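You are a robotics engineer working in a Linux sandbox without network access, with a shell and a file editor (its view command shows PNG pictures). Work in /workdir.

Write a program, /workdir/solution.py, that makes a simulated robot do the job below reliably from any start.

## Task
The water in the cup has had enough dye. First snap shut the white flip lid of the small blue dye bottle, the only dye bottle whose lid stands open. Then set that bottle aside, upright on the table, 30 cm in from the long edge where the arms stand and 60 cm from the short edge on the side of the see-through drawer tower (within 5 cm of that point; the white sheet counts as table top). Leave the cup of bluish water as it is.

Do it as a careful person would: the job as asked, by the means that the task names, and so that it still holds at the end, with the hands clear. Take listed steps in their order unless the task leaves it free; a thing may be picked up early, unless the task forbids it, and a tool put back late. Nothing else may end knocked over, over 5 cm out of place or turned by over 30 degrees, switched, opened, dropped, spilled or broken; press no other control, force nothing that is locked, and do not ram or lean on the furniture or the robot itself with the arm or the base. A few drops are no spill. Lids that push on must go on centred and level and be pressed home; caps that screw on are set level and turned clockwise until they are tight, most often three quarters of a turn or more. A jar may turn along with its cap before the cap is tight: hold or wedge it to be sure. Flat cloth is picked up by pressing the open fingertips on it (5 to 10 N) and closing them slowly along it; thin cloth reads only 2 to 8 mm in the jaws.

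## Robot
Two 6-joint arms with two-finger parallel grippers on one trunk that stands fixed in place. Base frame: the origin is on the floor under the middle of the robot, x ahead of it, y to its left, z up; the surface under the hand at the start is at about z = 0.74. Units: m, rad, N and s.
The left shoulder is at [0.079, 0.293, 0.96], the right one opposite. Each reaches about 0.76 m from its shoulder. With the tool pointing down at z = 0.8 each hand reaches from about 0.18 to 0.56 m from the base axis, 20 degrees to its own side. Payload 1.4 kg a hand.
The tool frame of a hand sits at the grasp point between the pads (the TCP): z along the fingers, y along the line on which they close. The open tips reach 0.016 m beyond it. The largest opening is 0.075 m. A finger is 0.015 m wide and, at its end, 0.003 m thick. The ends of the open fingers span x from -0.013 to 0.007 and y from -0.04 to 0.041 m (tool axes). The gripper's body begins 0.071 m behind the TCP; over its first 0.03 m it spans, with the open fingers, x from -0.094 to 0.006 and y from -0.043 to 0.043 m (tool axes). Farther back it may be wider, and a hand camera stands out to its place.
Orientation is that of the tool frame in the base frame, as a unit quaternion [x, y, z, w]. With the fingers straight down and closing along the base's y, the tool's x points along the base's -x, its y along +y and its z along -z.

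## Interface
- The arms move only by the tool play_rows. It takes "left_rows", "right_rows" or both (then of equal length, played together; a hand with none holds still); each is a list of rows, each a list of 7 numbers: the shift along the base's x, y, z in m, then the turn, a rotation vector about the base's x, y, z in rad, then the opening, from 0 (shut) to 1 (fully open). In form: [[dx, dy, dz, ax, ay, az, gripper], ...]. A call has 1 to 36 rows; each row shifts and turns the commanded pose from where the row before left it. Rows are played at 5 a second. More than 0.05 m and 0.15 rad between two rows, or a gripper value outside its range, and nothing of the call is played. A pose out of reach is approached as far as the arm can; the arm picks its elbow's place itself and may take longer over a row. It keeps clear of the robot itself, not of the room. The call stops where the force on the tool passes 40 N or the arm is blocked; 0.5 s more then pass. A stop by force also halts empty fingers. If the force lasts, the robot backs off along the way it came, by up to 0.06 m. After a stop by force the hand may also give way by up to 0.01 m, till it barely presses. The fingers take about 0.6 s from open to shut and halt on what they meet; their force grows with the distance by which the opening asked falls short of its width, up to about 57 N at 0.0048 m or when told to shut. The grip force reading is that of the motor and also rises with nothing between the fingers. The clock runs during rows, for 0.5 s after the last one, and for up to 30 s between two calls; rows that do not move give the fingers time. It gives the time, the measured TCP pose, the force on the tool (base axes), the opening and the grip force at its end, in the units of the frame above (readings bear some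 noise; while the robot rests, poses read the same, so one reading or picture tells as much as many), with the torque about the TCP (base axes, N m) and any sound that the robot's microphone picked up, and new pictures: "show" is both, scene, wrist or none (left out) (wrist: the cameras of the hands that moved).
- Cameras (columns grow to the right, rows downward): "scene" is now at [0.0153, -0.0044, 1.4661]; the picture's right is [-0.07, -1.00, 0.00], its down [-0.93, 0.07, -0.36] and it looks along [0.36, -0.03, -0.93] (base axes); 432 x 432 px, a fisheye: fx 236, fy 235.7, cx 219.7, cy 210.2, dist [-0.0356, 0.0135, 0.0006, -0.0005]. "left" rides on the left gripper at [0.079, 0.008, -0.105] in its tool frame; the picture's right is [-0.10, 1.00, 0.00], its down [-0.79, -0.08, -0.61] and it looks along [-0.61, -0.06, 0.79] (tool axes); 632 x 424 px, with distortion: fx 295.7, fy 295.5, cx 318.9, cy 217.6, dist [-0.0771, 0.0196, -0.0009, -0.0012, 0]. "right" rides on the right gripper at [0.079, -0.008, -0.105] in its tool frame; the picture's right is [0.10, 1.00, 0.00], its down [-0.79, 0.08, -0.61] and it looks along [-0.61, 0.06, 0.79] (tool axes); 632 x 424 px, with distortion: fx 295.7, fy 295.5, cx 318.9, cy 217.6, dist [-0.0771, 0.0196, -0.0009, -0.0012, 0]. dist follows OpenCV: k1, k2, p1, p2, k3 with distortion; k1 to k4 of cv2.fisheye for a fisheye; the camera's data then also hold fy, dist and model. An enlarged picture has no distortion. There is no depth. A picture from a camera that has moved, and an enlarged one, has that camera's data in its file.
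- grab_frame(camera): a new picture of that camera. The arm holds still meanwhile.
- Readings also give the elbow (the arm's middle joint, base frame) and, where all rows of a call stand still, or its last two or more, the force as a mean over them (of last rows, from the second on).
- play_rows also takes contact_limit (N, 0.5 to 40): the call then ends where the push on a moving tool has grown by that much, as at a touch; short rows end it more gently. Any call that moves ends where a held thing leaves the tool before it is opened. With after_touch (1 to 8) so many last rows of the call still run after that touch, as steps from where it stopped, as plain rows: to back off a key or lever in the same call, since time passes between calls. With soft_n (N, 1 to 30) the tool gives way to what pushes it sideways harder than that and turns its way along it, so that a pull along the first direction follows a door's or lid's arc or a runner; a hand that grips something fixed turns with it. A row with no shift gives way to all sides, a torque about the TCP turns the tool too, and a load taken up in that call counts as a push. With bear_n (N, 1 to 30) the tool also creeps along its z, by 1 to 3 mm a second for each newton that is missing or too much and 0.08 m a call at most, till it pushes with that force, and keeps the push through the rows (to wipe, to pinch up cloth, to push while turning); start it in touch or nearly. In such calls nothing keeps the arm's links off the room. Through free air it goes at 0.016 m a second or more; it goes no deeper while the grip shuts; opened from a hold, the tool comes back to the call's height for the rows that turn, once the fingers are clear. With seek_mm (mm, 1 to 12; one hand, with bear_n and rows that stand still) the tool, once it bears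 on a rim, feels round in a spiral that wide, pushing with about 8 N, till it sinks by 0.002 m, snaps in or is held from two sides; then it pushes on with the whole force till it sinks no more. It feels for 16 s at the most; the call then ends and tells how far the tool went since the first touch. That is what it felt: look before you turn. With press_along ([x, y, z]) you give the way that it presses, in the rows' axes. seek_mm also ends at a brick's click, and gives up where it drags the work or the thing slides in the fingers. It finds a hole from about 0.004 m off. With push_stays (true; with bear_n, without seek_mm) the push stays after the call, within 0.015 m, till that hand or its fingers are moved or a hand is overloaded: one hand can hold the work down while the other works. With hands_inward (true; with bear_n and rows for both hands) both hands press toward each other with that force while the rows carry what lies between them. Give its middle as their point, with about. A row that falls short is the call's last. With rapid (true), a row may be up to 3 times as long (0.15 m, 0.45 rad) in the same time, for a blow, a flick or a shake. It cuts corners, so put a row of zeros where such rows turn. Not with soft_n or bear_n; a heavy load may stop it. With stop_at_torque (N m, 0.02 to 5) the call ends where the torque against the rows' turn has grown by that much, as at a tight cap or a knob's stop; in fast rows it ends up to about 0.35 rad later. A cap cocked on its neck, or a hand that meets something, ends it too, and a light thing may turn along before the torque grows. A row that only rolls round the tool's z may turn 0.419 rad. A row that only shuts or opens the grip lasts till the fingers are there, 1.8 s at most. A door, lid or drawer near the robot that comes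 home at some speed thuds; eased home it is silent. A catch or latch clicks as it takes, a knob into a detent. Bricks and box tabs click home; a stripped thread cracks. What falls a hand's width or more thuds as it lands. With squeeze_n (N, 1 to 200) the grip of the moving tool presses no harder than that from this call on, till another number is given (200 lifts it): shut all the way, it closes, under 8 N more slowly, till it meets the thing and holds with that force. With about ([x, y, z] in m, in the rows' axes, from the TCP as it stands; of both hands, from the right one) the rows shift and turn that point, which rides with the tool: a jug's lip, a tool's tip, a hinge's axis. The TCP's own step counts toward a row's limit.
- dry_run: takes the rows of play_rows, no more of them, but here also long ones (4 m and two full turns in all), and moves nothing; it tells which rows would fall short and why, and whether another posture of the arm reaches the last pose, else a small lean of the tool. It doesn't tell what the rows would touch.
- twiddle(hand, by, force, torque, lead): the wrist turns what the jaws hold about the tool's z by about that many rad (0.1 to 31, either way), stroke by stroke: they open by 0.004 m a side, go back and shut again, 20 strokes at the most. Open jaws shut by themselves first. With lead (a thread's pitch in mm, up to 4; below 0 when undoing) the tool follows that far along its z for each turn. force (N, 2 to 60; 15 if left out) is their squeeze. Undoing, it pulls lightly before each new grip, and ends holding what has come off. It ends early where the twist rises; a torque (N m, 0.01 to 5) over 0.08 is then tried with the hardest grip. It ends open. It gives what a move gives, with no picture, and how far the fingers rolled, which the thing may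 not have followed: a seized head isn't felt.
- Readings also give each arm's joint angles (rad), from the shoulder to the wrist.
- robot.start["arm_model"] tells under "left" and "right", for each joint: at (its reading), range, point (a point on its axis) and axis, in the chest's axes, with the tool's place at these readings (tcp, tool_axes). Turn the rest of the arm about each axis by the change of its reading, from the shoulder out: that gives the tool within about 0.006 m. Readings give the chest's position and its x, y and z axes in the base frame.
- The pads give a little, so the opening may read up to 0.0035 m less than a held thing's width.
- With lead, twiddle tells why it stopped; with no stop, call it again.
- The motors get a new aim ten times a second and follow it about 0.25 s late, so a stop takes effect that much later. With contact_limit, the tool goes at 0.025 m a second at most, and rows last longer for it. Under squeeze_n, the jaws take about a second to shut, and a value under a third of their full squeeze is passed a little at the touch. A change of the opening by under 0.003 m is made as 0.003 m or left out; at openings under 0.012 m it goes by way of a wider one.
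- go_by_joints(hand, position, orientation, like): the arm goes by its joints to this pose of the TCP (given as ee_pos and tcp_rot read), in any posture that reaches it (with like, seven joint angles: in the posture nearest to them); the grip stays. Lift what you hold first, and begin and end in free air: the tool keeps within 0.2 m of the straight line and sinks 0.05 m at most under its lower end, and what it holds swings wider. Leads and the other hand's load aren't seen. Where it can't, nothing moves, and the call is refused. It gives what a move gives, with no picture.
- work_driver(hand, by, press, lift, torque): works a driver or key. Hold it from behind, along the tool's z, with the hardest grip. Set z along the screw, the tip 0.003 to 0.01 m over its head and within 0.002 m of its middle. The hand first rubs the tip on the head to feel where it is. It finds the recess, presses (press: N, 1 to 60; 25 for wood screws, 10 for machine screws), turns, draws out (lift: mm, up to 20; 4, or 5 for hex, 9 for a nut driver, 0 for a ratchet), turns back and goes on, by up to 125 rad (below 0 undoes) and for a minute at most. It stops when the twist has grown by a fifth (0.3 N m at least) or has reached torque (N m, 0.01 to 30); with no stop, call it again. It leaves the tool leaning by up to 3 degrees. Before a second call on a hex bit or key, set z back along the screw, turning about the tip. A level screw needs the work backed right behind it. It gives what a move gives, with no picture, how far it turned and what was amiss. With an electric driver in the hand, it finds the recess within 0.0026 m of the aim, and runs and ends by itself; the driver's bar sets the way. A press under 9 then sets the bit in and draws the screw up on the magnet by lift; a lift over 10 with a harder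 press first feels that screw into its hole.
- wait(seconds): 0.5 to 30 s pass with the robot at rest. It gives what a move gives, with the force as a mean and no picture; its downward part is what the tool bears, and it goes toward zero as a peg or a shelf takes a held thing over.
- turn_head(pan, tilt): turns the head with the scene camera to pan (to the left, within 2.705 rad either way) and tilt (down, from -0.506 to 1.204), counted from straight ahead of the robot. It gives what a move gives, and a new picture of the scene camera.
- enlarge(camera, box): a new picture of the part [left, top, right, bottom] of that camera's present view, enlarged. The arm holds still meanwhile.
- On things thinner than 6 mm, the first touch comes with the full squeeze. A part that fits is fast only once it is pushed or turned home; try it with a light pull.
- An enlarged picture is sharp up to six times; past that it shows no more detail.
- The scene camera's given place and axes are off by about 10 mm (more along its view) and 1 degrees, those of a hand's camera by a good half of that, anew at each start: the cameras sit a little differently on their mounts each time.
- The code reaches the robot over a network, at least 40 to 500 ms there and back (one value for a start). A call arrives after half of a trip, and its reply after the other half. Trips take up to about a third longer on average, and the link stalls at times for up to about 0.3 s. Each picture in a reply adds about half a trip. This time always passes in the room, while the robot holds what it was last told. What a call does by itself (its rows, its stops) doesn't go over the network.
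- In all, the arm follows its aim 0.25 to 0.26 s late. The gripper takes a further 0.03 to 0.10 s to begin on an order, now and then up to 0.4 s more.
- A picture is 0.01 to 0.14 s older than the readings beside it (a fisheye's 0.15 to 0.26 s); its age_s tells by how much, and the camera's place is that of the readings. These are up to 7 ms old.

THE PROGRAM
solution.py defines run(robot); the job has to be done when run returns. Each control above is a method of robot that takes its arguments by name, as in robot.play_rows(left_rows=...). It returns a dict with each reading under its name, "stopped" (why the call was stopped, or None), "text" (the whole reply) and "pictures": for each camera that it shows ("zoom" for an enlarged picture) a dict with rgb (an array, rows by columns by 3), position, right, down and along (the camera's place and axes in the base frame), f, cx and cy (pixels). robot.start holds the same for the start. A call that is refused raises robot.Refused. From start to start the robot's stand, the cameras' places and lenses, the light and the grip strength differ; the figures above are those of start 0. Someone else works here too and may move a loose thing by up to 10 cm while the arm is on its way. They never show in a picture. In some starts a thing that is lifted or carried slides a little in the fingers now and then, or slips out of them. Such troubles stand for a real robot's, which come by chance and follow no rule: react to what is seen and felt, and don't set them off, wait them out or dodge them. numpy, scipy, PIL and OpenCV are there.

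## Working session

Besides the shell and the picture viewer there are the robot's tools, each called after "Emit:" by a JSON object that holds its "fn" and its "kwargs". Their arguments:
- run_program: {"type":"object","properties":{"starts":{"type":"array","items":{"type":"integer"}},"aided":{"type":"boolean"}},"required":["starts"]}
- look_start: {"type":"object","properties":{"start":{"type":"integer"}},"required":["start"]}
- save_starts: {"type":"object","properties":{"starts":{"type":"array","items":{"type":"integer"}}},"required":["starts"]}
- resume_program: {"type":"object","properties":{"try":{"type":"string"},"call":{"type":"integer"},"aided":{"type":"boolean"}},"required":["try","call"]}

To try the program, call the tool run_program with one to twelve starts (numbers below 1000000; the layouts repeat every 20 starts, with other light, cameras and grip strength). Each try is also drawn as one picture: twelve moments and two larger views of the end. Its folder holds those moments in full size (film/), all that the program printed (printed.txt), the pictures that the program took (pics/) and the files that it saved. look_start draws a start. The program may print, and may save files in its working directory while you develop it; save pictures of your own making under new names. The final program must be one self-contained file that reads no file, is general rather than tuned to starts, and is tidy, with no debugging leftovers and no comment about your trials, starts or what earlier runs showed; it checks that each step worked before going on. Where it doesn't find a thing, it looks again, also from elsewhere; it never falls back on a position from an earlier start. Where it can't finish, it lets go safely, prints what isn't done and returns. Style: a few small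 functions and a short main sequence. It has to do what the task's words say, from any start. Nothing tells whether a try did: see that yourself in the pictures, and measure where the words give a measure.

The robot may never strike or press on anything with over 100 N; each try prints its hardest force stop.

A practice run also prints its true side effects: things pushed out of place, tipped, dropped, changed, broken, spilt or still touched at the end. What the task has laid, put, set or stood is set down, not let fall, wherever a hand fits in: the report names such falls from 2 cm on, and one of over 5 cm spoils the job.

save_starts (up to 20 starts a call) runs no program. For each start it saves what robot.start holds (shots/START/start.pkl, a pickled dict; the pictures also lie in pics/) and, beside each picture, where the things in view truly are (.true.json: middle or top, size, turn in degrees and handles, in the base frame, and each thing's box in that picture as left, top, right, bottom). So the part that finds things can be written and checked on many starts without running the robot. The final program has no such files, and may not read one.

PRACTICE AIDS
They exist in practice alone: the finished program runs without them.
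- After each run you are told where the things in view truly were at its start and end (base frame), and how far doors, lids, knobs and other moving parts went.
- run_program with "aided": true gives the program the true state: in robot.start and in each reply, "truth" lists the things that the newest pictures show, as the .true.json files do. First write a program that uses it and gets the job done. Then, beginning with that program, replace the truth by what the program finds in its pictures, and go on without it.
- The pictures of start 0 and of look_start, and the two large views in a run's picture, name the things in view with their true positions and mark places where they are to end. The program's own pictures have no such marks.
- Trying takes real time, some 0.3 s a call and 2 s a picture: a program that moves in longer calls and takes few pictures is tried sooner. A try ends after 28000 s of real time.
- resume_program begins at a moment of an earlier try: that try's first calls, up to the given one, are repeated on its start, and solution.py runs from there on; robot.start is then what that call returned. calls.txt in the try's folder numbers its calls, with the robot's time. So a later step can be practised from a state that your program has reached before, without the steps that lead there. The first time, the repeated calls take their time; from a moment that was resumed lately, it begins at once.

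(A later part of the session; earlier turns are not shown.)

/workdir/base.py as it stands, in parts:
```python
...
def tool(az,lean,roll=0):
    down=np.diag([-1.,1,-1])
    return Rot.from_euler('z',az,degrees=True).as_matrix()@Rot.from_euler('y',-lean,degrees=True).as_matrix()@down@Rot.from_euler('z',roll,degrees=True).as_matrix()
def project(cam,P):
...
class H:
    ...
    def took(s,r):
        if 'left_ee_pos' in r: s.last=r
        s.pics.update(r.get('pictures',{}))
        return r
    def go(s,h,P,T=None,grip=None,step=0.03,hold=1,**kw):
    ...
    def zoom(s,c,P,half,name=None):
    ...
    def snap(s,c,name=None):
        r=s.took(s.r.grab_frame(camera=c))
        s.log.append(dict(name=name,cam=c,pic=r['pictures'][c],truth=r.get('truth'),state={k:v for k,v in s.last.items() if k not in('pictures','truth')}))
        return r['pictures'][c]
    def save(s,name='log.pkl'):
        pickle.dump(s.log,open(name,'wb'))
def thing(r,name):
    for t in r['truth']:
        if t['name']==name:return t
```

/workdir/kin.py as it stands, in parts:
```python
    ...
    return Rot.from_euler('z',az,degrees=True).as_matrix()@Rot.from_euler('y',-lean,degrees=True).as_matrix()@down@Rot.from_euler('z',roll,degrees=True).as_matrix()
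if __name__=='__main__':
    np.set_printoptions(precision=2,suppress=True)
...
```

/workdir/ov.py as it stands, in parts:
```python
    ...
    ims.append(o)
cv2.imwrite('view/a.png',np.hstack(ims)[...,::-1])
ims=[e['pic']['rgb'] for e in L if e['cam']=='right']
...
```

Emit:
{"fn": "run_program", "kwargs": {"starts": [0], "aided": true}}

```text
start 0: the program ran to its end; ended at 28 s after 31 calls; force stops 0; side effects: none; picture: runs/005_start0/film.png
truly, at the start (base frame, m): blue dye lid middle [0.3, 0.049, 0.816], turned to 150.0 degrees (shut 0.0, open 165.0); blue dye bottle middle [0.322, 0.06, 0.775], turned 118.0 degrees; table middle top [0.54, 0.145, 0.74], turned 90.0 degrees; bottle cap middle [0.322, 0.06, 0.805], turned 118.0 degrees; plastic cup middle [0.411, 0.128, 0.764], turned 90.0 degrees; small measuring spoon middle [0.368, 0.241, 0.745], turned 58.0 degrees; poster board middle [0.436, 0.144, 0.74], its own corners [[0.614, -0.135, 0.74], [0.614, 0.423, 0.74], [0.259, 0.424, 0.74], [0.258, -0.134, 0.74]], 100% lying open; rose scent vial middle [0.302, -0.006, 0.768], turned 115.0 degrees; big measuring spoon middle [0.445, 0.232, 0.751], turned 12.0 degrees; vial cap middle [0.325, -0.3, 0.746], turned 90.0 degrees; stir stick middle [0.66, 0.04, 0.741], turned -110.0 degrees; citric acid tub lid middle [0.302, -0.445, 0.824], turned 100.0 degrees; spare cup middle [0.72, 0.16, 0.763], turned 90.0 degrees; citric acid tub middle [0.302, -0.445, 0.784], turned 100.0 degrees; spare cup middle [0.735, 0.26, 0.763], turned 90.0 degrees
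truly, at the end (base frame, m): blue dye lid middle [0.297, 0.05, 0.813], turned to 165.0 degrees (shut 0.0, open 165.0); blue dye bottle middle [0.32, 0.061, 0.775], turned 117.0 degrees; table middle top [0.54, 0.145, 0.74], turned 90.0 degrees; bottle cap middle [0.32, 0.061, 0.805], turned 117.0 degrees; rose scent vial middle [0.302, -0.006, 0.768], turned 115.0 degrees; plastic cup middle [0.411, 0.13, 0.764], turned 89.0 degrees; poster board middle [0.436, 0.145, 0.74], its own corners [[0.614, -0.135, 0.74], [0.614, 0.423, 0.74], [0.259, 0.424, 0.74], [0.258, -0.134, 0.74]], 100% lying open; citric acid tub lid middle [0.302, -0.445, 0.824], turned 100.0 degrees; big measuring spoon middle [0.445, 0.232, 0.751], turned 12.0 degrees; vial cap middle [0.325, -0.3, 0.746], turned 90.0 degrees; citric acid tub middle [0.302, -0.445, 0.784], turned 100.0 degrees; baking soda tub lid middle [0.308, -0.555, 0.824], turned 110.0 degrees; glass mixing bowl middle [0.465, -0.435, 0.783], turned 90.0 degrees; baking soda tub middle [0.308, -0.555, 0.784], turned 110.0 degrees; stir stick middle [0.66, 0.04, 0.741], turned -110.0 degrees; spare cup middle [0.72, 0.16, 0.763], turned 90.0 degrees
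truly, parts that move: blue dye lid turns from 0 (shut) to 165 (open) degrees: 150 at the start, 150 to 165 on the way, 165 at the end
right to [ 0.25 -0.3   1.  ] err [ 0.001  -0.0002 -0.0013] rot [ 0.   0.  -0.2] F [2.9, -0.2, 1.6] None
[[-0.4472  0.6852  0.5749]
 [ 0.8944  0.3426  0.2875]
 [ 0.      0.6428 -0.766 ]]
left to [0.2687 0.0333 0.904 ] err [-0.0001 -0.0019  0.0013] rot [-1.1  0.2  0.4] F [1.2, 0.8, 1.5] None
left to [0.2731 0.0356 0.844 ] err [-0.0027 -0.0028  0.0005] rot [-0.2 -0.1 -0.2] F [-1.5, -0.1, 0.8] None
left to [0.2731 0.0356 0.819 ] err [0.003  0.0008 0.0053] rot [ 0.4 -0.7 -0.3] F [-1.0, 0.8, 2.3] None
   lid 165.0 bottle ([0.315, 0.058, 0.776], 10, 121.0) []
left to [0.2812 0.0396 0.821 ] err [0.0018 0.0004 0.0034] rot [ 0.7 -0.9 -0.3] F [0.5, -0.9, 2.7] None
   lid 165.0 bottle ([0.319, 0.06, 0.775], 3, 121.0) []
left to [0.2848 0.0414 0.828 ] err [ 0.0002  0.0008 -0.0032] rot [ 0.3 -0.  -0.1] F [0.0, -1.1, 3.0] None
   lid 165.0 bottle ([0.32, 0.061, 0.775], 2, 120.0) []
left to [0.2883 0.0432 0.834 ] err [-0.0011  0.002  -0.0078] rot [0.4 0.2 0.3] F [0.0, -2.1, -1.5] None
   lid 165.0 bottle ([0.32, 0.062, 0.775], 2, 119.0) []
left to [0.2919 0.045  0.838 ] err [-0.0029  0.004  -0.0048] rot [0.3 0.9 0.3] F [-1.6, -0.5, -2.4] None
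   lid 165.0 bottle ([0.32, 0.061, 0.775], 0, 117.0) []
left to [0.2964 0.0472 0.841 ] err [-0.0008 -0.0011  0.0001] rot [0. 0. 0.] F [0.2, -0.5, -0.9] None
   lid 165.0 bottle ([0.32, 0.061, 0.775], 0, 117.0) []
left to [0.3009 0.0494 0.842 ] err [ 0.0002 -0.0001  0.0018] rot [ 0.2  0.1 -0. ] F [-0.2, -2.7, -1.5] None
   lid 165.0 bottle ([0.32, 0.061, 0.775], 0, 117.0) []
left to [0.3053 0.0517 0.842 ] err [ 0.0011 -0.0014  0.0016] rot [-0.3 -0.1 -0. ] F [0.7, -4.0, -1.5] None
   lid 165.0 bottle ([0.32, 0.061, 0.775], 0, 117.0) []
left to [0.3098 0.0539 0.841 ] err [ 0.     -0.0005 -0.0004] rot [0. 0. 0.] F [0.0, -3.4, -1.4] None
   lid 165.0 bottle ([0.32, 0.061, 0.775], 0, 117.0) []
left to [0.3134 0.0557 0.84  ] err [-0.0003 -0.0005  0.0005] rot [0. 0. 0.] F [0.9, -4.1, -1.0] None
   lid 165.0 bottle ([0.32, 0.061, 0.775], 0, 117.0) []
left to [0.3161 0.057  0.837 ] err [ 0.0004 -0.0005  0.0014] rot [-0.4 -0.1  0. ] F [1.0, -3.3, -0.2] None
   lid 165.0 bottle ([0.32, 0.061, 0.775], 0, 117.0) []
```

```bash
cd /workdir; cat > sheet.py <<'EOF'
import sys,pickle,cv2,numpy as np,glob
def sheet(ims,out='view/a.png',cols=4,w=400,labels=None):
    o=[]
    for i,im in enumerate(ims):
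        s=min(w/im.shape[1],w*0.67/im.shape[0]) if len({x.shape for x in ims})>1 else w/im.shape[1]
        t=cv2.resize(im,None,fx=s,fy=s,interpolation=cv2.INTER_AREA)
        hh=int(w*0.675) if len({x.shape for x in ims})>1 else t.shape[0]
        c=np.zeros((hh,w,3),np.uint8);t=t[:hh,:w];c[:t.shape[0],:t.shape[1]]=t
        cv2.putText(c,str(labels[i] if labels else i),(4,16),0,0.5,(255,0,255),2)
        o.append(c)
    cols=min(cols,len(o))
    while len(o)%cols:o.append(0*o[0])
    cv2.imwrite(out,np.vstack([np.hstack(o[i:i+cols]) for i in range(0,len(o),cols)])[...,::-1])
if __name__=='__main__':
    cols,w=int(sys.argv[1]),int(sys.argv[2]);fs=sys.argv[3:]
    sheet([cv2.imread(f)[...,::-1] for f in fs],cols=cols,w=w,labels=[f.split('/')[-3][:14]+' '+f.split('/')[-1][:-4] if f.count('/')>1 else f for f in fs])
EOF
python3 sheet.py 4 380 runs/005_start0/pics/*zoom.png
```

```text
(no output)
```

View /workdir/view/a.png

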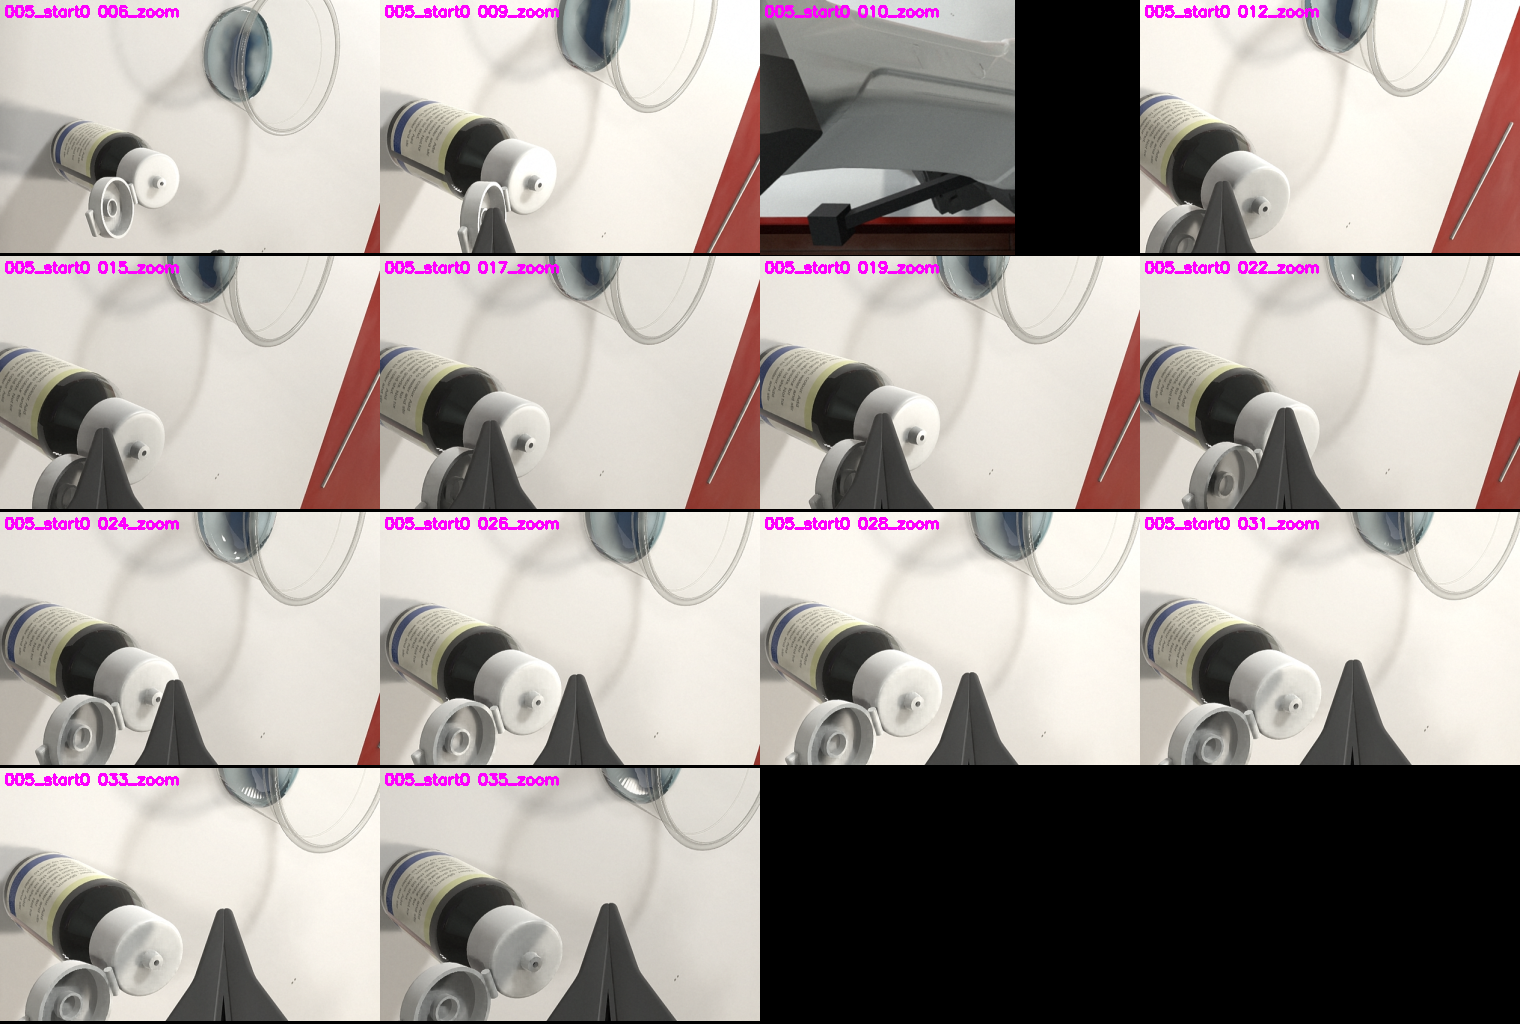

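```bash
cd /workdir; cat > exp.py <<'EOF'
def run(robot):
    h=H(robot)
    h.took(robot.turn_head(pan=0,tilt=1.2))
    l=thing(robot.start,'blue dye lid');b=thing(robot.start,'blue dye bottle')
    C=np.array([*b['centre'][:2],0.80]);Z=np.array([0,0,1.])
    h.go('right',[0.25,-0.3,1.0],tool(0,0))
    h.go('left',[0.25,0.3,1.0],tool(0,0))
    h.snap('scene');h.zoom('scene',C,36,'scene')
    def view(hand,T,d,dx=0):
        cam=np.array([0.079,0,-0.105]);al=np.array([-0.61,0,0.79])+np.array([0.79,0,0.61])*dx
        P=C-T@(cam+al/np.linalg.norm(al)*d)
        h.go(hand,P,T,hold=3)
        h.snap(hand);h.zoom(hand,C,0.062*296/d,hand)
    for az,lean,d,dx in((-62,-30,0.22,0.1),(-62,0,0.22,0.1),(-62,30,0.22,0.15),(-62,50,0.22,0.1),(-20,0,0.22,0.2)):
        view('left',tool(az,lean),d,dx)
    h.go('left',[0.25,0.3,1.0],tool(0,0))
    for az,lean,d,dx in((28,-20,0.25,0.1),(28,30,0.23,0.1),(90,10,0.22,0.2)):
        view('right',tool(az,lean),d,dx)
    h.save()
EOF
cat base.py exp.py > solution.py
```

```text
(no output)
```

Emit:
{"fn": "run_program", "kwargs": {"starts": [0], "aided": true}}

```text
start 0: the program ran to its end; ended at 31 s after 30 calls; force stops 0; side effects: none; picture: runs/006_start0/film.png
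truly, at the start (base frame, m): blue dye lid middle [0.3, 0.049, 0.816], turned to 150.0 degrees (shut 0.0, open 165.0); blue dye bottle middle [0.322, 0.06, 0.775], turned 118.0 degrees; table middle top [0.54, 0.145, 0.74], turned 90.0 degrees; bottle cap middle [0.322, 0.06, 0.805], turned 118.0 degrees; plastic cup middle [0.411, 0.128, 0.764], turned 90.0 degrees; small measuring spoon middle [0.368, 0.241, 0.745], turned 58.0 degrees; poster board middle [0.436, 0.144, 0.74], its own corners [[0.614, -0.135, 0.74], [0.614, 0.423, 0.74], [0.259, 0.424, 0.74], [0.258, -0.134, 0.74]], 100% lying open; rose scent vial middle [0.302, -0.006, 0.768], turned 115.0 degrees; big measuring spoon middle [0.445, 0.232, 0.751], turned 12.0 degrees; vial cap middle [0.325, -0.3, 0.746], turned 90.0 degrees; stir stick middle [0.66, 0.04, 0.741], turned -110.0 degrees; citric acid tub lid middle [0.302, -0.445, 0.824], turned 100.0 degrees; spare cup middle [0.72, 0.16, 0.763], turned 90.0 degrees; citric acid tub middle [0.302, -0.445, 0.784], turned 100.0 degrees; spare cup middle [0.735, 0.26, 0.763], turned 90.0 degrees
truly, at the end (base frame, m): blue dye lid middle [0.3, 0.049, 0.816], turned to 150.0 degrees (shut 0.0, open 165.0); blue dye bottle middle [0.322, 0.06, 0.775], turned 118.0 degrees; table middle top [0.54, 0.145, 0.74], turned 90.0 degrees; bottle cap middle [0.322, 0.06, 0.805], turned 118.0 degrees; rose scent vial middle [0.302, -0.006, 0.768], turned 115.0 degrees; plastic cup middle [0.411, 0.128, 0.764], turned 90.0 degrees; poster board middle [0.436, 0.144, 0.74], its own corners [[0.614, -0.135, 0.74], [0.614, 0.423, 0.74], [0.259, 0.424, 0.74], [0.258, -0.134, 0.74]], 100% lying open; small measuring spoon middle [0.368, 0.241, 0.745],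 turned 58.0 degrees; red dye lid middle [0.3, 0.505, 0.815], turned to -0.0 degrees (shut 0.0, open 165.0); big measuring spoon middle [0.445, 0.232, 0.751], turned 12.0 degrees; red dye bottle middle [0.3, 0.505, 0.774], turned 78.0 degrees; vial cap middle [0.325, -0.3, 0.746], turned 90.0 degrees; yellow dye bottle middle [0.308, 0.557, 0.774], turned 87.0 degrees; stir stick middle [0.66, 0.04, 0.741], turned -110.0 degrees; green dye bottle middle [0.3, 0.609, 0.774], turned 96.0 degrees; lemon scent vial middle [0.295, 0.67, 0.768], turned 80.0 degrees
truly, parts that move: blue dye lid turns from 0 (shut) to 165 (open) degrees: 150 at the start, 150 to 150 on the way, 150 at the end; red dye lid turns from 0 (shut) to 165 (open) degrees: -0 at the start, -0 to -0 on the way, -0 at the end; yellow dye lid turns from 0 (shut) to 165 (open) degrees: -0 at the start, -0 to -0 on the way, -0 at the end; green dye lid turns from 0 (shut) to 165 (open) degrees: -0 at the start, -0 to -0 on the way, -0 at the end
right to [ 0.25 -0.3   1.  ] err [ 0.0009 -0.0006 -0.0015] rot [ 0.   0.  -0.2] F [2.9, 0.2, 1.5] None
left to [0.25 0.3  1.  ] err [ 0.002  -0.0012 -0.0003] rot [0.  0.  0.1] F [4.1, 0.2, 1.8] None
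left to [0.3259 0.0526 0.8894] err [-0.0197  0.0674  0.0286] rot [-6.1 -9.1 17.5] F [-4.5, 4.4, -1.7] None
left to [0.3044 0.0931 0.8816] err [-0.0027  0.0038 -0.0004] rot [ 2.2  1.1 -0.4] F [3.8, -3.0, 0.1] None
left to [0.2901 0.12   0.8614] err [-0.0017 -0.0013  0.0006] rot [-0.1 -0.2 -0.4] F [2.2, -2.1, 1.7] None
left to [0.2813 0.1365 0.8238] err [ 0.0029 -0.0004  0.0042] rot [-0.5 -0.7  0.4] F [-0.8, -1.2, 2.2] None
left to [0.3044 0.0664 0.8921] err [-0.0046  0.0037 -0.0007] rot [-0.8  0.3 -0.1] F [-3.3, 3.5, -0.4] None
left to [0.25 0.3  1.  ] err [ 0.0001 -0.0025 -0.005 ] rot [0.3 1.  0. ] F [0.9, -1.2, -1.1] None
right to [0.3101 0.0537 0.9189] err [-0.0168 -0.1093  0.0249] rot [ 2.4 -7.4 -8.3] F [-4.9, -3.3, -3.1] None
right to [0.2495 0.0215 0.8567] err [-0.0024  0.0005 -0.0045] rot [-1.2  2.   0.1] F [2.4, 2.6, -0.7] None
right to [0.322  0.0256 0.8875] err [ 0.0001 -0.0003  0.0062] rot [ 1.1 -0.2 -0.5] F [-3.2, -3.1, -0.6] None
```

```bash
cd /workdir; python3 sheet.py 3 560 runs/006_start0/pics/*zoom.png
```

```text
(no output)
```

View /workdir/view/a.png

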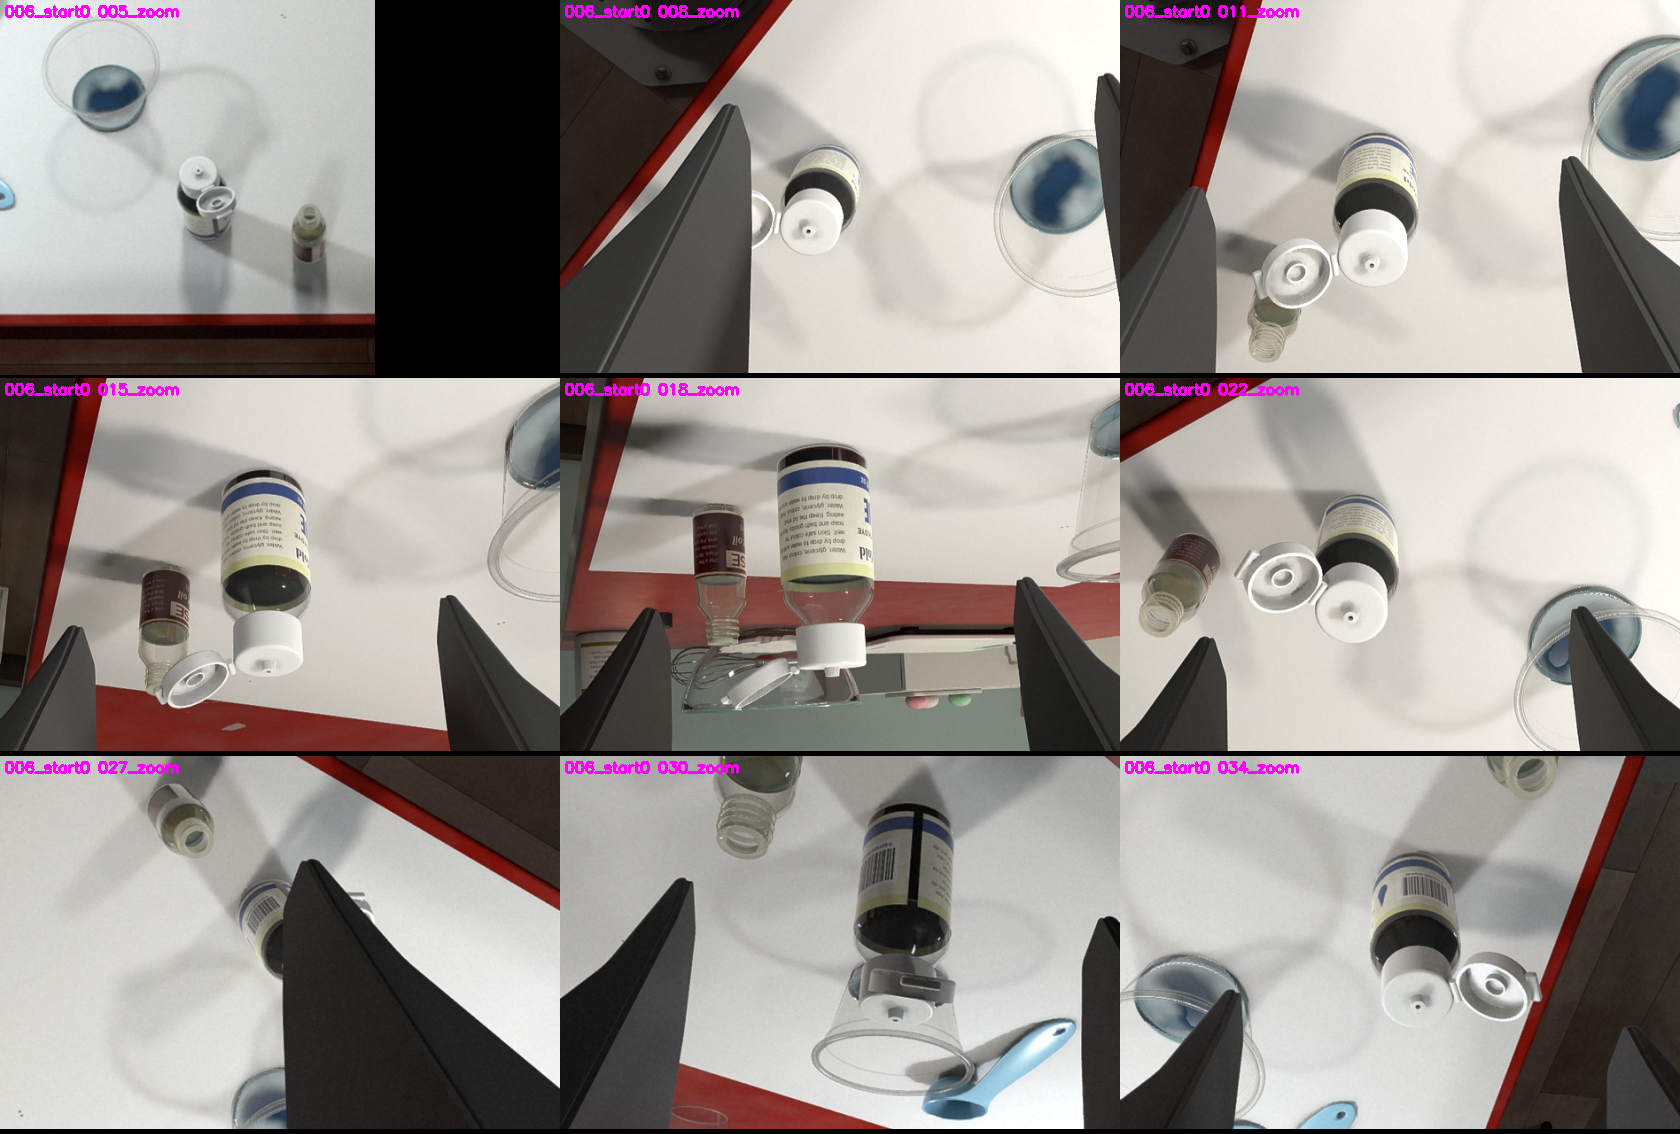

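```bash
cd /workdir; python3 -c "
import cv2,numpy as np
a=cv2.imread('runs/006_start0/pics/018_zoom.png')[60:400,160:380]
b=cv2.imread('runs/006_start0/pics/034_zoom.png')[90:320,260:500]
a=cv2.resize(a,None,fx=3,fy=3,interpolation=cv2.INTER_CUBIC);b=cv2.resize(b,None,fx=4,fy=4,interpolation=cv2.INTER_CUBIC)
o=np.zeros((1020,660+960,3),np.uint8);o[:,:660]=a;o[:920,660:]=b
cv2.imwrite('view/a.png',o)
"; cat runs/006_start0/pics/018_zoom.json; echo;  cat runs/006_start0/pics/034_zoom.json
```

```text
{"position": [0.2282, 0.2557, 0.8338], "right": [0.9057, 0.416, 0.0823], "down": [-0.0626, -0.0609, 0.9962], "along": [0.4194, -0.9074, -0.0292], "f": 728.0, "cx": 313.6, "cy": 307.3, "age_s": 0.111}
{"position": [0.3291, -0.0721, 0.9809], "right": [-0.9961, -0.085, -0.0225], "down": [-0.0728, 0.6543, 0.7528], "along": [-0.0493, 0.7515, -0.658], "f": 723.4, "cx": 316.1, "cy": 380.5, "age_s": 0.131}
```

View /workdir/view/a.png

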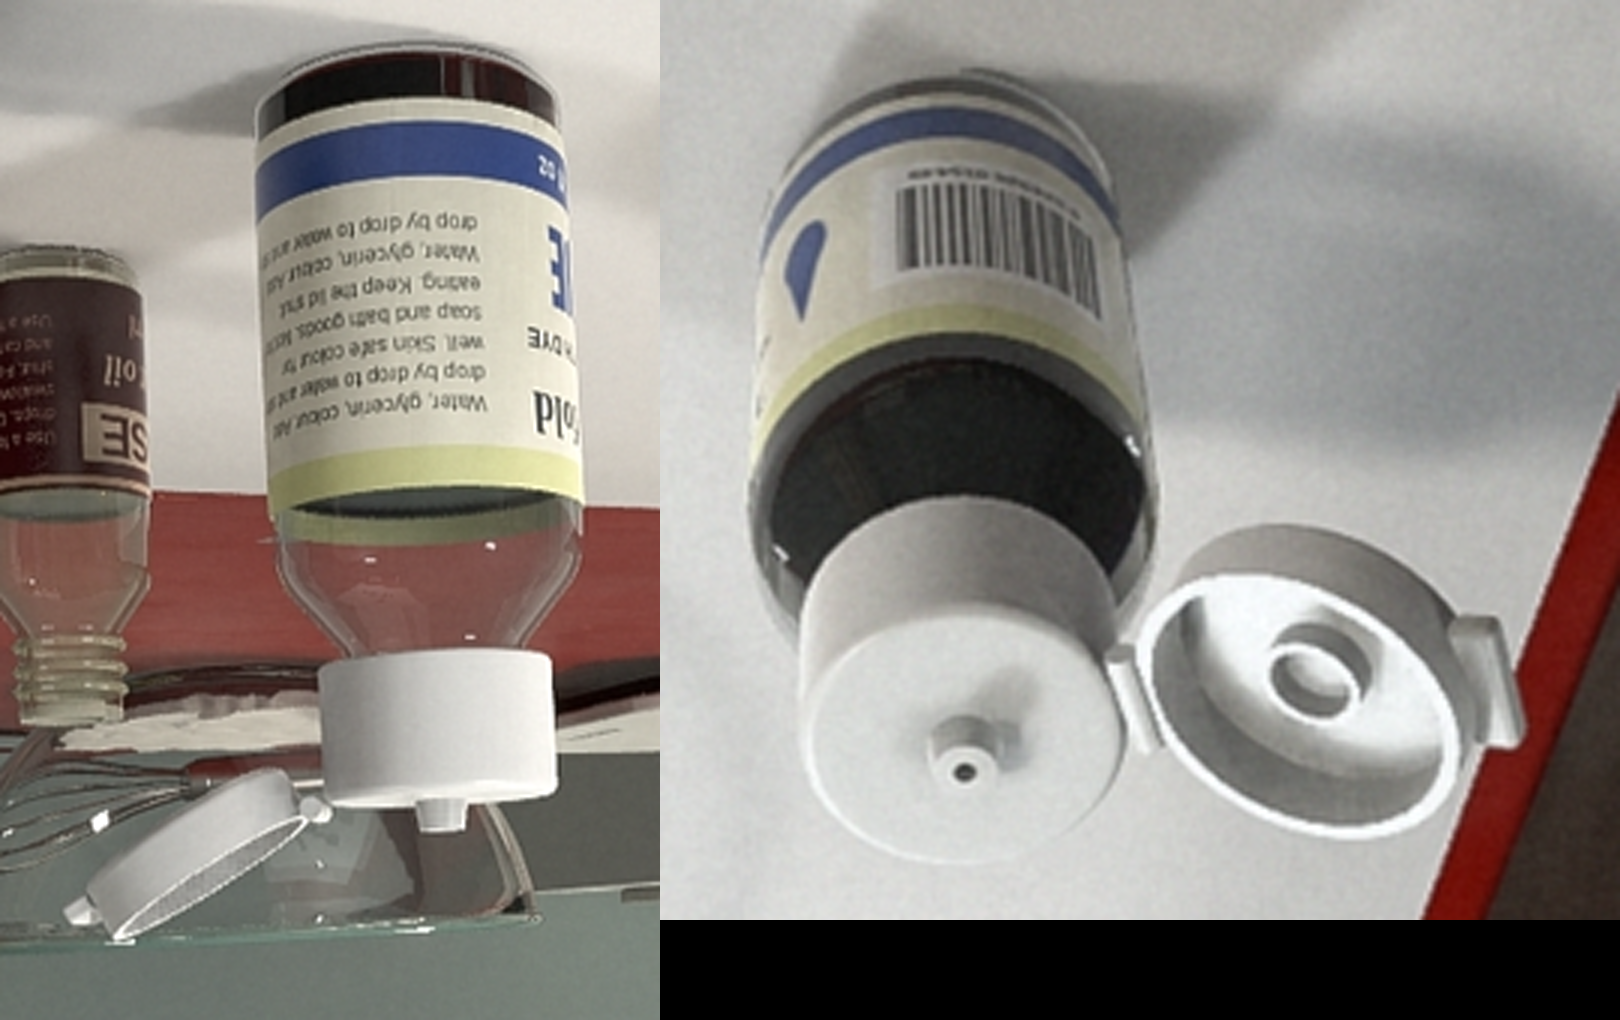

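```bash
cd /workdir; cat > vis.py <<'EOF'
from base import *
from scipy.optimize import least_squares
from scipy.ndimage import map_coordinates
UP=np.array([0,0,1.])
DIM=dict(R=15.5,lab0=5.2,b0=7.3,b1=12.4,lab1=41.,cap0=58.2,cap1=71.4,rc=11.5,noz=74.6,hu=12.5,hz=72.,lid=6.,rim=0.)
def unit(v): return v/np.linalg.norm(v,axis=-1,keepdims=True)
def ring(r,z,n=48):
    a=np.linspace(0,2*np.pi,n,endpoint=False)
    return np.c_[r*np.cos(a),r*np.sin(a),np.full(n,z)]/1000
def frame(x):
    "x: cap top position(3), tilt(2), yaw, lid angle. returns R, origin"
    R=Rot.from_rotvec([x[3],x[4],0]).as_matrix()@Rot.from_rotvec(UP*x[5]).as_matrix()
    return R,x[:3]-R[:,2]*DIM['cap1']/1000
def lidpts(p,ang):
    h=np.array([DIM['hu'],0,DIM['hz']])/1000
    return (p-h)@Rot.from_rotvec([0,ang,0]).as_matrix().T+h
def hull(uv): return cv2.convexHull(uv.astype(np.float32))
def inside(h,uv,m=0): return np.array([cv2.pointPolygonTest(h,(float(a),float(b)),True)>m for a,b in uv])
def curves(x):
    d=DIM
    R,o=frame(x);W=lambda p:p@R.T+o
    out={}
    for k in('lab0','b0','b1','lab1'): out[k]=W(ring(d['R'],d[k]))
    out['cap0']=W(ring(d['rc'],d['cap0']));out['cap1']=W(ring(d['rc'],d['cap1']))
    out['hole']=W(ring(0.85,d['noz'],12))
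    out['rim']=W(lidpts(ring(d['rc'],d['hz']+d['rim']),x[6]));out['rimi']=W(lidpts(ring(d['rc']-0.9,d['hz']+d['rim']),x[6]))
    out['top']=W(lidpts(ring(d['rc'],d['hz']+d['lid']),x[6]))
    return out
POL=dict(lab0=-1,b0=1,b1=-1,lab1=1,cap0=-1,cap1=0,hole=1,rim=0,rimi=0,top=0)
def visible(cam,x):
    c=curves(x);uv={k:project(cam,v) for k,v in c.items()};vis={}
    cap=hull(np.r_[uv['cap0'],uv['cap1']]);lid=hull(np.r_[uv['rim'],uv['top']])
    for k,p in c.items():
        facing=(unit(p-p.mean(0))*unit(cam['position']-p)).sum(1)
        if k in('lab0','b0','b1','lab1'): v=(facing>0.15)&~inside(cap,uv[k],-2)&~inside(lid,uv[k],-2)
        elif k=='cap0': v=(facing>0.02)&~inside(lid,uv[k],-2)
        elif k in('cap1','hole'): v=~inside(lid,uv[k],-2)
        else:
            other={'rim':'top','rimi':'top','top':'rim'}[k]
            near=(p.mean(0)-c[other].mean(0))@(cam['position']-p.mean(0))>0
            v=np.full(len(p),True) if near else (facing>0.02)&(k!='rimi')
        vis[k]=v
    return vis
def normals(uv):
    t=unit(np.roll(uv,-1,0)-np.roll(uv,1,0));n=np.c_[t[:,1],-t[:,0]]
    return n*np.sign(((uv-uv.mean(0))*n).sum())
def matches(cam,g,x,reach):
    vis=visible(cam,x);out=[]
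    s=np.arange(-reach,reach+0.01,0.25)
    for k,p in curves(x).items():
        uv=project(cam,p);n=normals(uv);i=np.nonzero(vis[k])[0]
        if not len(i):continue
        pts=uv[i,None]+n[i,None]*s[:,None]
        smp=lambda q:map_coordinates(g,[q[...,1],q[...,0]],order=1,mode='nearest')
        dg=smp(pts+0.7*n[i,None])-smp(pts-0.7*n[i,None])
        e=np.abs(dg) if POL[k]==0 else dg*POL[k]
        j=(e*np.exp(-0.5*(s/reach)**2)).argmax(1);st=e[np.arange(len(i)),j]
        w=np.clip(st/0.08,0,1)
        out.append((k,i,pts[np.arange(len(i)),j],n[i],w))
    return out
def resid(cam,x,m):
    c=curves(x)
    return np.concatenate([((project(cam,c[k][i])-q)*n).sum(1)*w for k,i,q,n,w in m])
def gray(cam):
    return cv2.GaussianBlur(np.log(cam['rgb'][...,:2].mean(2).astype(np.float32)+25),(0,0),0.8)
def fit(cam,x,reaches=(8,5,3,2,2)):
    g=gray(cam)
    for r in reaches:
        m=matches(cam,g,x,r)
        x=least_squares(lambda y:resid(cam,y,m),x,loss='cauchy',f_scale=r/4,x_scale=[.001]*3+[.02]*4,max_nfev=15).x
    return x,m
def draw(cam,x,s=2):
    im=cv2.resize(cam['rgb'],None,fx=s,fy=s,interpolation=cv2.INTER_CUBIC);vis=visible(cam,x)
    for k,p in curves(x).items():
        for u,v in project(cam,p)[vis[k]]: cv2.circle(im,(int(round((u+.5)*s-.5)),int(round((v+.5)*s-.5))),1,(255,0,0),-1)
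    u,v=(project(cam,x[:3]-UP*0.025)[0]*s).astype(int);r=int(0.045*cam['f']/np.linalg.norm(x[:3]-cam['position'])*s)
    im=cv2.copyMakeBorder(im,r,r,r,r,cv2.BORDER_CONSTANT)
    return cv2.resize(im[v:v+2*r,u:u+2*r],(520,520),interpolation=cv2.INTER_AREA)
def paint(cam,x,shape):
    d=DIM;R,o=frame(x);im=np.zeros((*shape,3),np.uint8);mask=np.zeros(shape,np.uint8)
    cream,blue,dark,white=(195,195,175),(60,80,150),(35,35,35),(215,215,215)
    for r,z0,z1,col in((d['R'],d['lab0'],d['b0'],cream),(d['R'],d['b0'],d['b1'],blue),(d['R'],d['b1'],d['lab1'],cream),(d['R']-.5,d['lab1'],d['lab1'],dark),(d['rc'],d['cap0'],d['cap1'],white)):
        h=(hull(project(cam,np.r_[ring(r,z0),ring(r,z1)]@R.T+o))*16).astype(np.int32)
        cv2.fillConvexPoly(im,h,col,cv2.LINE_AA,4);cv2.fillConvexPoly(mask,h,255,8,4)
    return im,mask
def coarse(cam,x):
    H_,W_=cam['rgb'].shape[:2]
    im,mask=paint(cam,x,(H_,W_));a,b,w,h=cv2.boundingRect(mask)
    r=cv2.matchTemplate(cam['rgb'].astype(np.float32),im[b:b+h,a:a+w].astype(np.float32),cv2.TM_CCOEFF_NORMED,mask=(mask[b:b+h,a:a+w]>0).astype(np.float32))
    r=np.nan_to_num(r,posinf=0,neginf=0);_,sc,_,(u,v)=cv2.minMaxLoc(r)
    dep=(x[:3]-cam['position'])@cam['along'];x=x.copy()
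    x[:3]+=((u-a)*cam['right']+(v-b)*cam['down'])*dep/cam['f']
    return x,sc
EOF
cat > t1.py <<'EOF'
from vis import *
import time
L=[e for e in pickle.load(open('runs/006_start0/log.pkl','rb')) if e['name']]
ims=[];fits=[]
for e in L:
    cam=e['pic'];t=time.time()
    x=np.array([.322,.06,.812,0,0,np.radians(208),np.radians(150)])
    x,sc=coarse(cam,x);x,m=fit(cam,x)
    print(e['name'],round(sc,2),(x[:3]-[.322,.06,.812])*1000,np.degrees(x[3:]).round(1),round(time.time()-t,2))
    ims.append(draw(cam,x));fits.append((cam,x))
pickle.dump(fits,open('fits.pkl','wb'))
from sheet import sheet
sheet(ims,cols=3,w=460)
EOF
python3 t1.py
```

```text
scene 0.7 [26.9774 41.374  93.815 ] [  5.1 -11.3 213.  133.7] 0.25
left 0.91 [ -2.3731 -15.8516   4.2911] [ -2.4  -2.2 208.3 150.3] 0.2
left 0.9 [ -3.5811 -16.0136  10.0809] [ -3.   -2.2 208.9 150.8] 0.2
left 0.83 [ -1.277  -10.837   18.1443] [ -2.7  -2.6 208.5 149.1] 0.23
left 0.62 [-3.332  -4.1768 21.0722] [ -0.7  -1.1 201.2 150.3] 0.26
left 0.84 [ -2.3814 -16.3045   8.2583] [ -2.9  -2.1 208.5 150.5] 0.22
right 0.67 [  3.8719 -67.7475  19.3021] [  2.7  -3.4 207.8 136.8] 0.19
right 0.62 [-16.7394  10.9518  14.4124] [  3.7  -0.7 204.7 151.7] 0.22
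right 0.82 [-6.1653  0.9745 12.5439] [  2.9  -1.5 211.7 135.9] 0.21
```

View /workdir/view/a.png

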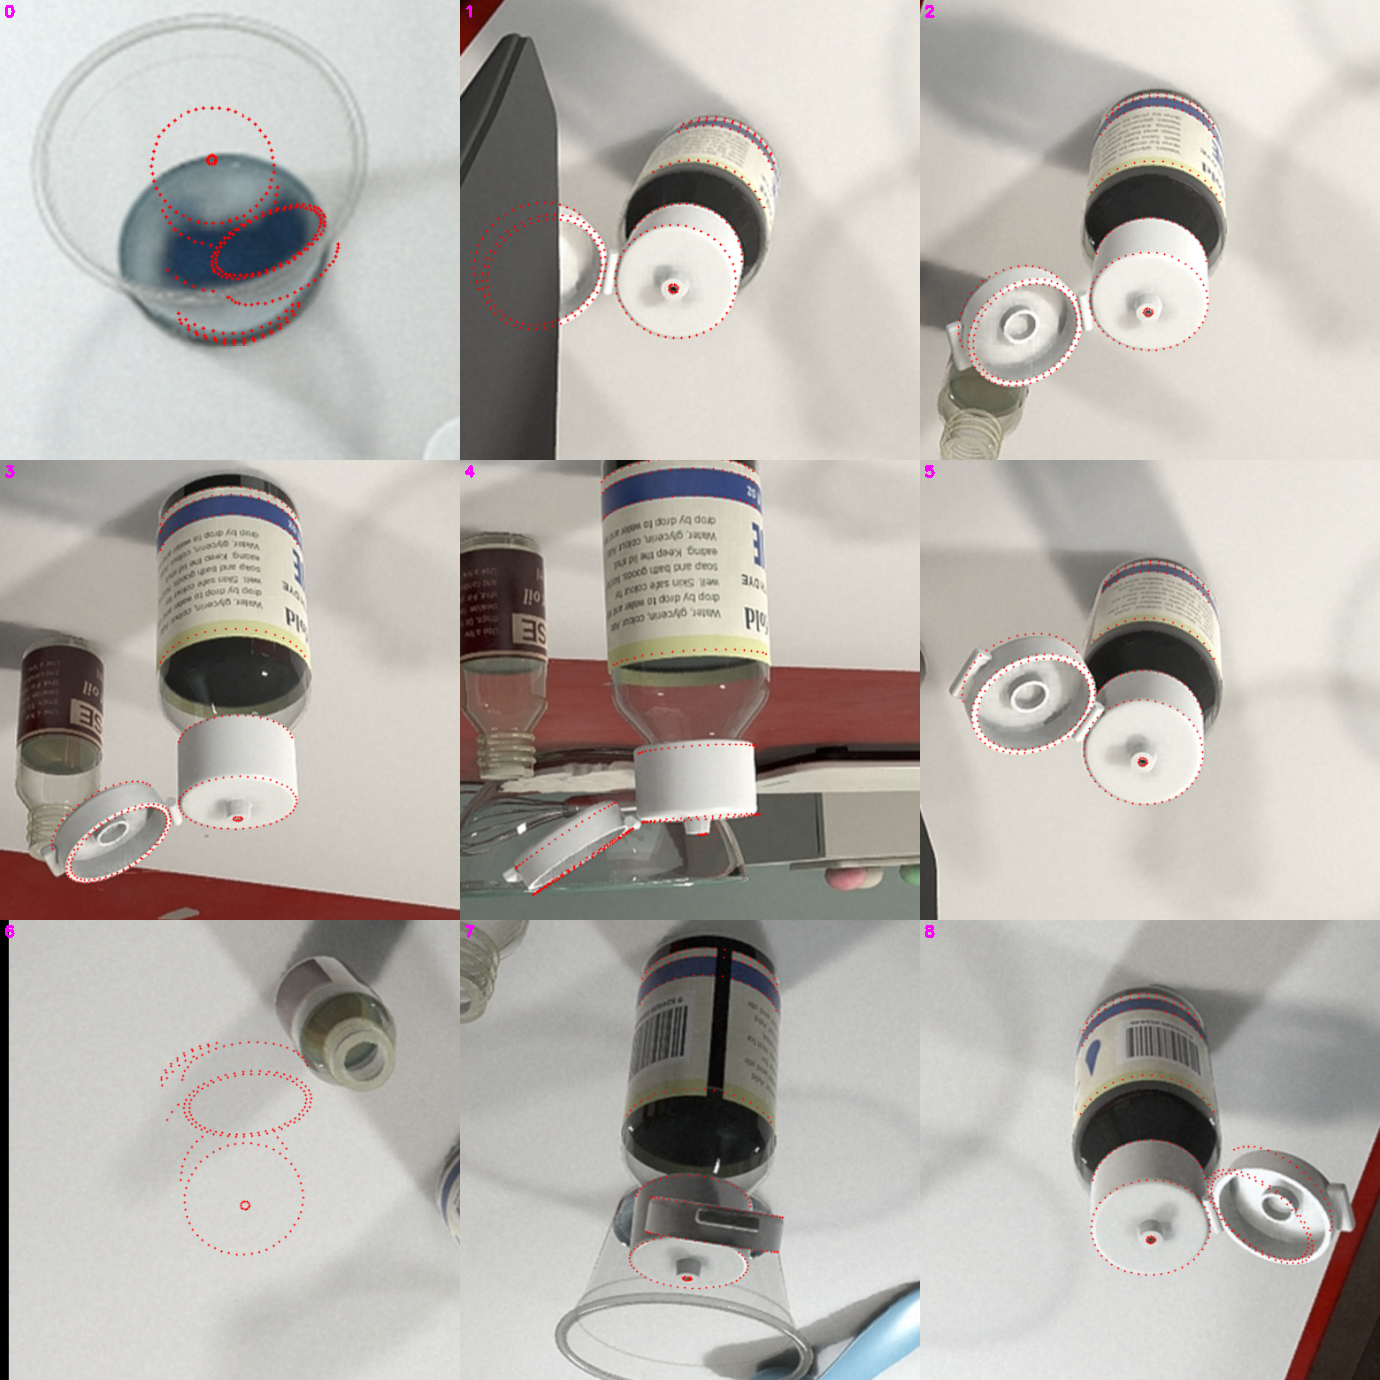

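```bash
cd /workdir; cat > t2.py <<'EOF'
from vis import *
import vis
F=pickle.load(open('fits.pkl','rb'));F=[list(F[i]) for i in (1,2,3,4,5,8)]
DIM['lab1']=43.5;DIM['b0']=7.8;DIM['b1']=13
for f in F:
    f[1][5:]=np.radians([208,150]);f[1],_=fit(f[0],f[1],(6,4,3,2))
keys=['R','lab0','b0','b1','lab1','cap0','noz','hu','hz','lid']
for it in range(4):
    ms=[matches(c,gray(c),x,2.5) for c,x in F]
    def res(p):
        for k,v in zip(keys,p):DIM[k]=v
        xs=p[len(keys):].reshape(-1,7)
        return np.concatenate([resid(f[0],x,m) for f,x,m in zip(F,xs,ms)]+[(xs[:,6]-np.radians(150))*100])
    p=np.r_[[DIM[k] for k in keys],np.ravel([f[1] for f in F])]
    s=least_squares(res,p,loss='cauchy',f_scale=.5,x_scale='jac',max_nfev=10);res(s.x)
    for f,x in zip(F,s.x[len(keys):].reshape(-1,7)):f[1]=x
    print({k:round(float(v),2) for k,v in DIM.items()},np.median(np.abs(s.fun)))
for c,x in F: print((x[:3]-[.322,.06,.812])*1000,np.degrees(x[3:]).round(1))
from sheet import sheet
sheet([draw(c,x) for c,x in F],cols=3,w=460)
EOF
python3 t2.py
```

```text
{'R': 15.67, 'lab0': 6.04, 'b0': 8.44, 'b1': 13.63, 'lab1': 43.49, 'cap0': 58.21, 'cap1': 71.4, 'rc': 11.5, 'noz': 74.86, 'hu': 12.49, 'hz': 72.03, 'lid': 5.43, 'rim': 0.0} 0.20863459739458334
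{'R': 15.7, 'lab0': 6.24, 'b0': 8.61, 'b1': 13.8, 'lab1': 43.51, 'cap0': 58.21, 'cap1': 71.4, 'rc': 11.5, 'noz': 74.89, 'hu': 12.48, 'hz': 72.06, 'lid': 5.27, 'rim': 0.0} 0.22462711444259426
{'R': 15.69, 'lab0': 6.33, 'b0': 8.68, 'b1': 13.87, 'lab1': 43.52, 'cap0': 58.21, 'cap1': 71.4, 'rc': 11.5, 'noz': 74.87, 'hu': 12.48, 'hz': 72.08, 'lid': 5.25, 'rim': 0.0} 0.23455048119760952
{'R': 15.68, 'lab0': 6.38, 'b0': 8.73, 'b1': 13.91, 'lab1': 43.54, 'cap0': 58.22, 'cap1': 71.4, 'rc': 11.5, 'noz': 74.89, 'hu': 12.48, 'hz': 72.07, 'lid': 5.26, 'rim': 0.0} 0.24452573880956752
[ -2.5381 -15.3787   5.3412] [ -2.4  -2.1 208.1 150. ]
[ -3.6991 -15.7289  10.4996] [ -2.7  -2.1 208.3 150.1]
[-1.9701 -9.1661 18.7919] [ -2.4  -2.4 208.8 149.8]
[-5.8943 -0.3945 20.7626] [ -2.5  -3.  207.9 150. ]
[ -2.7085 -16.0948   8.8316] [ -2.8  -2.  208.3 150.2]
[-6.228   1.2919 11.995 ] [  2.4  -1.7 204.6 150. ]
```

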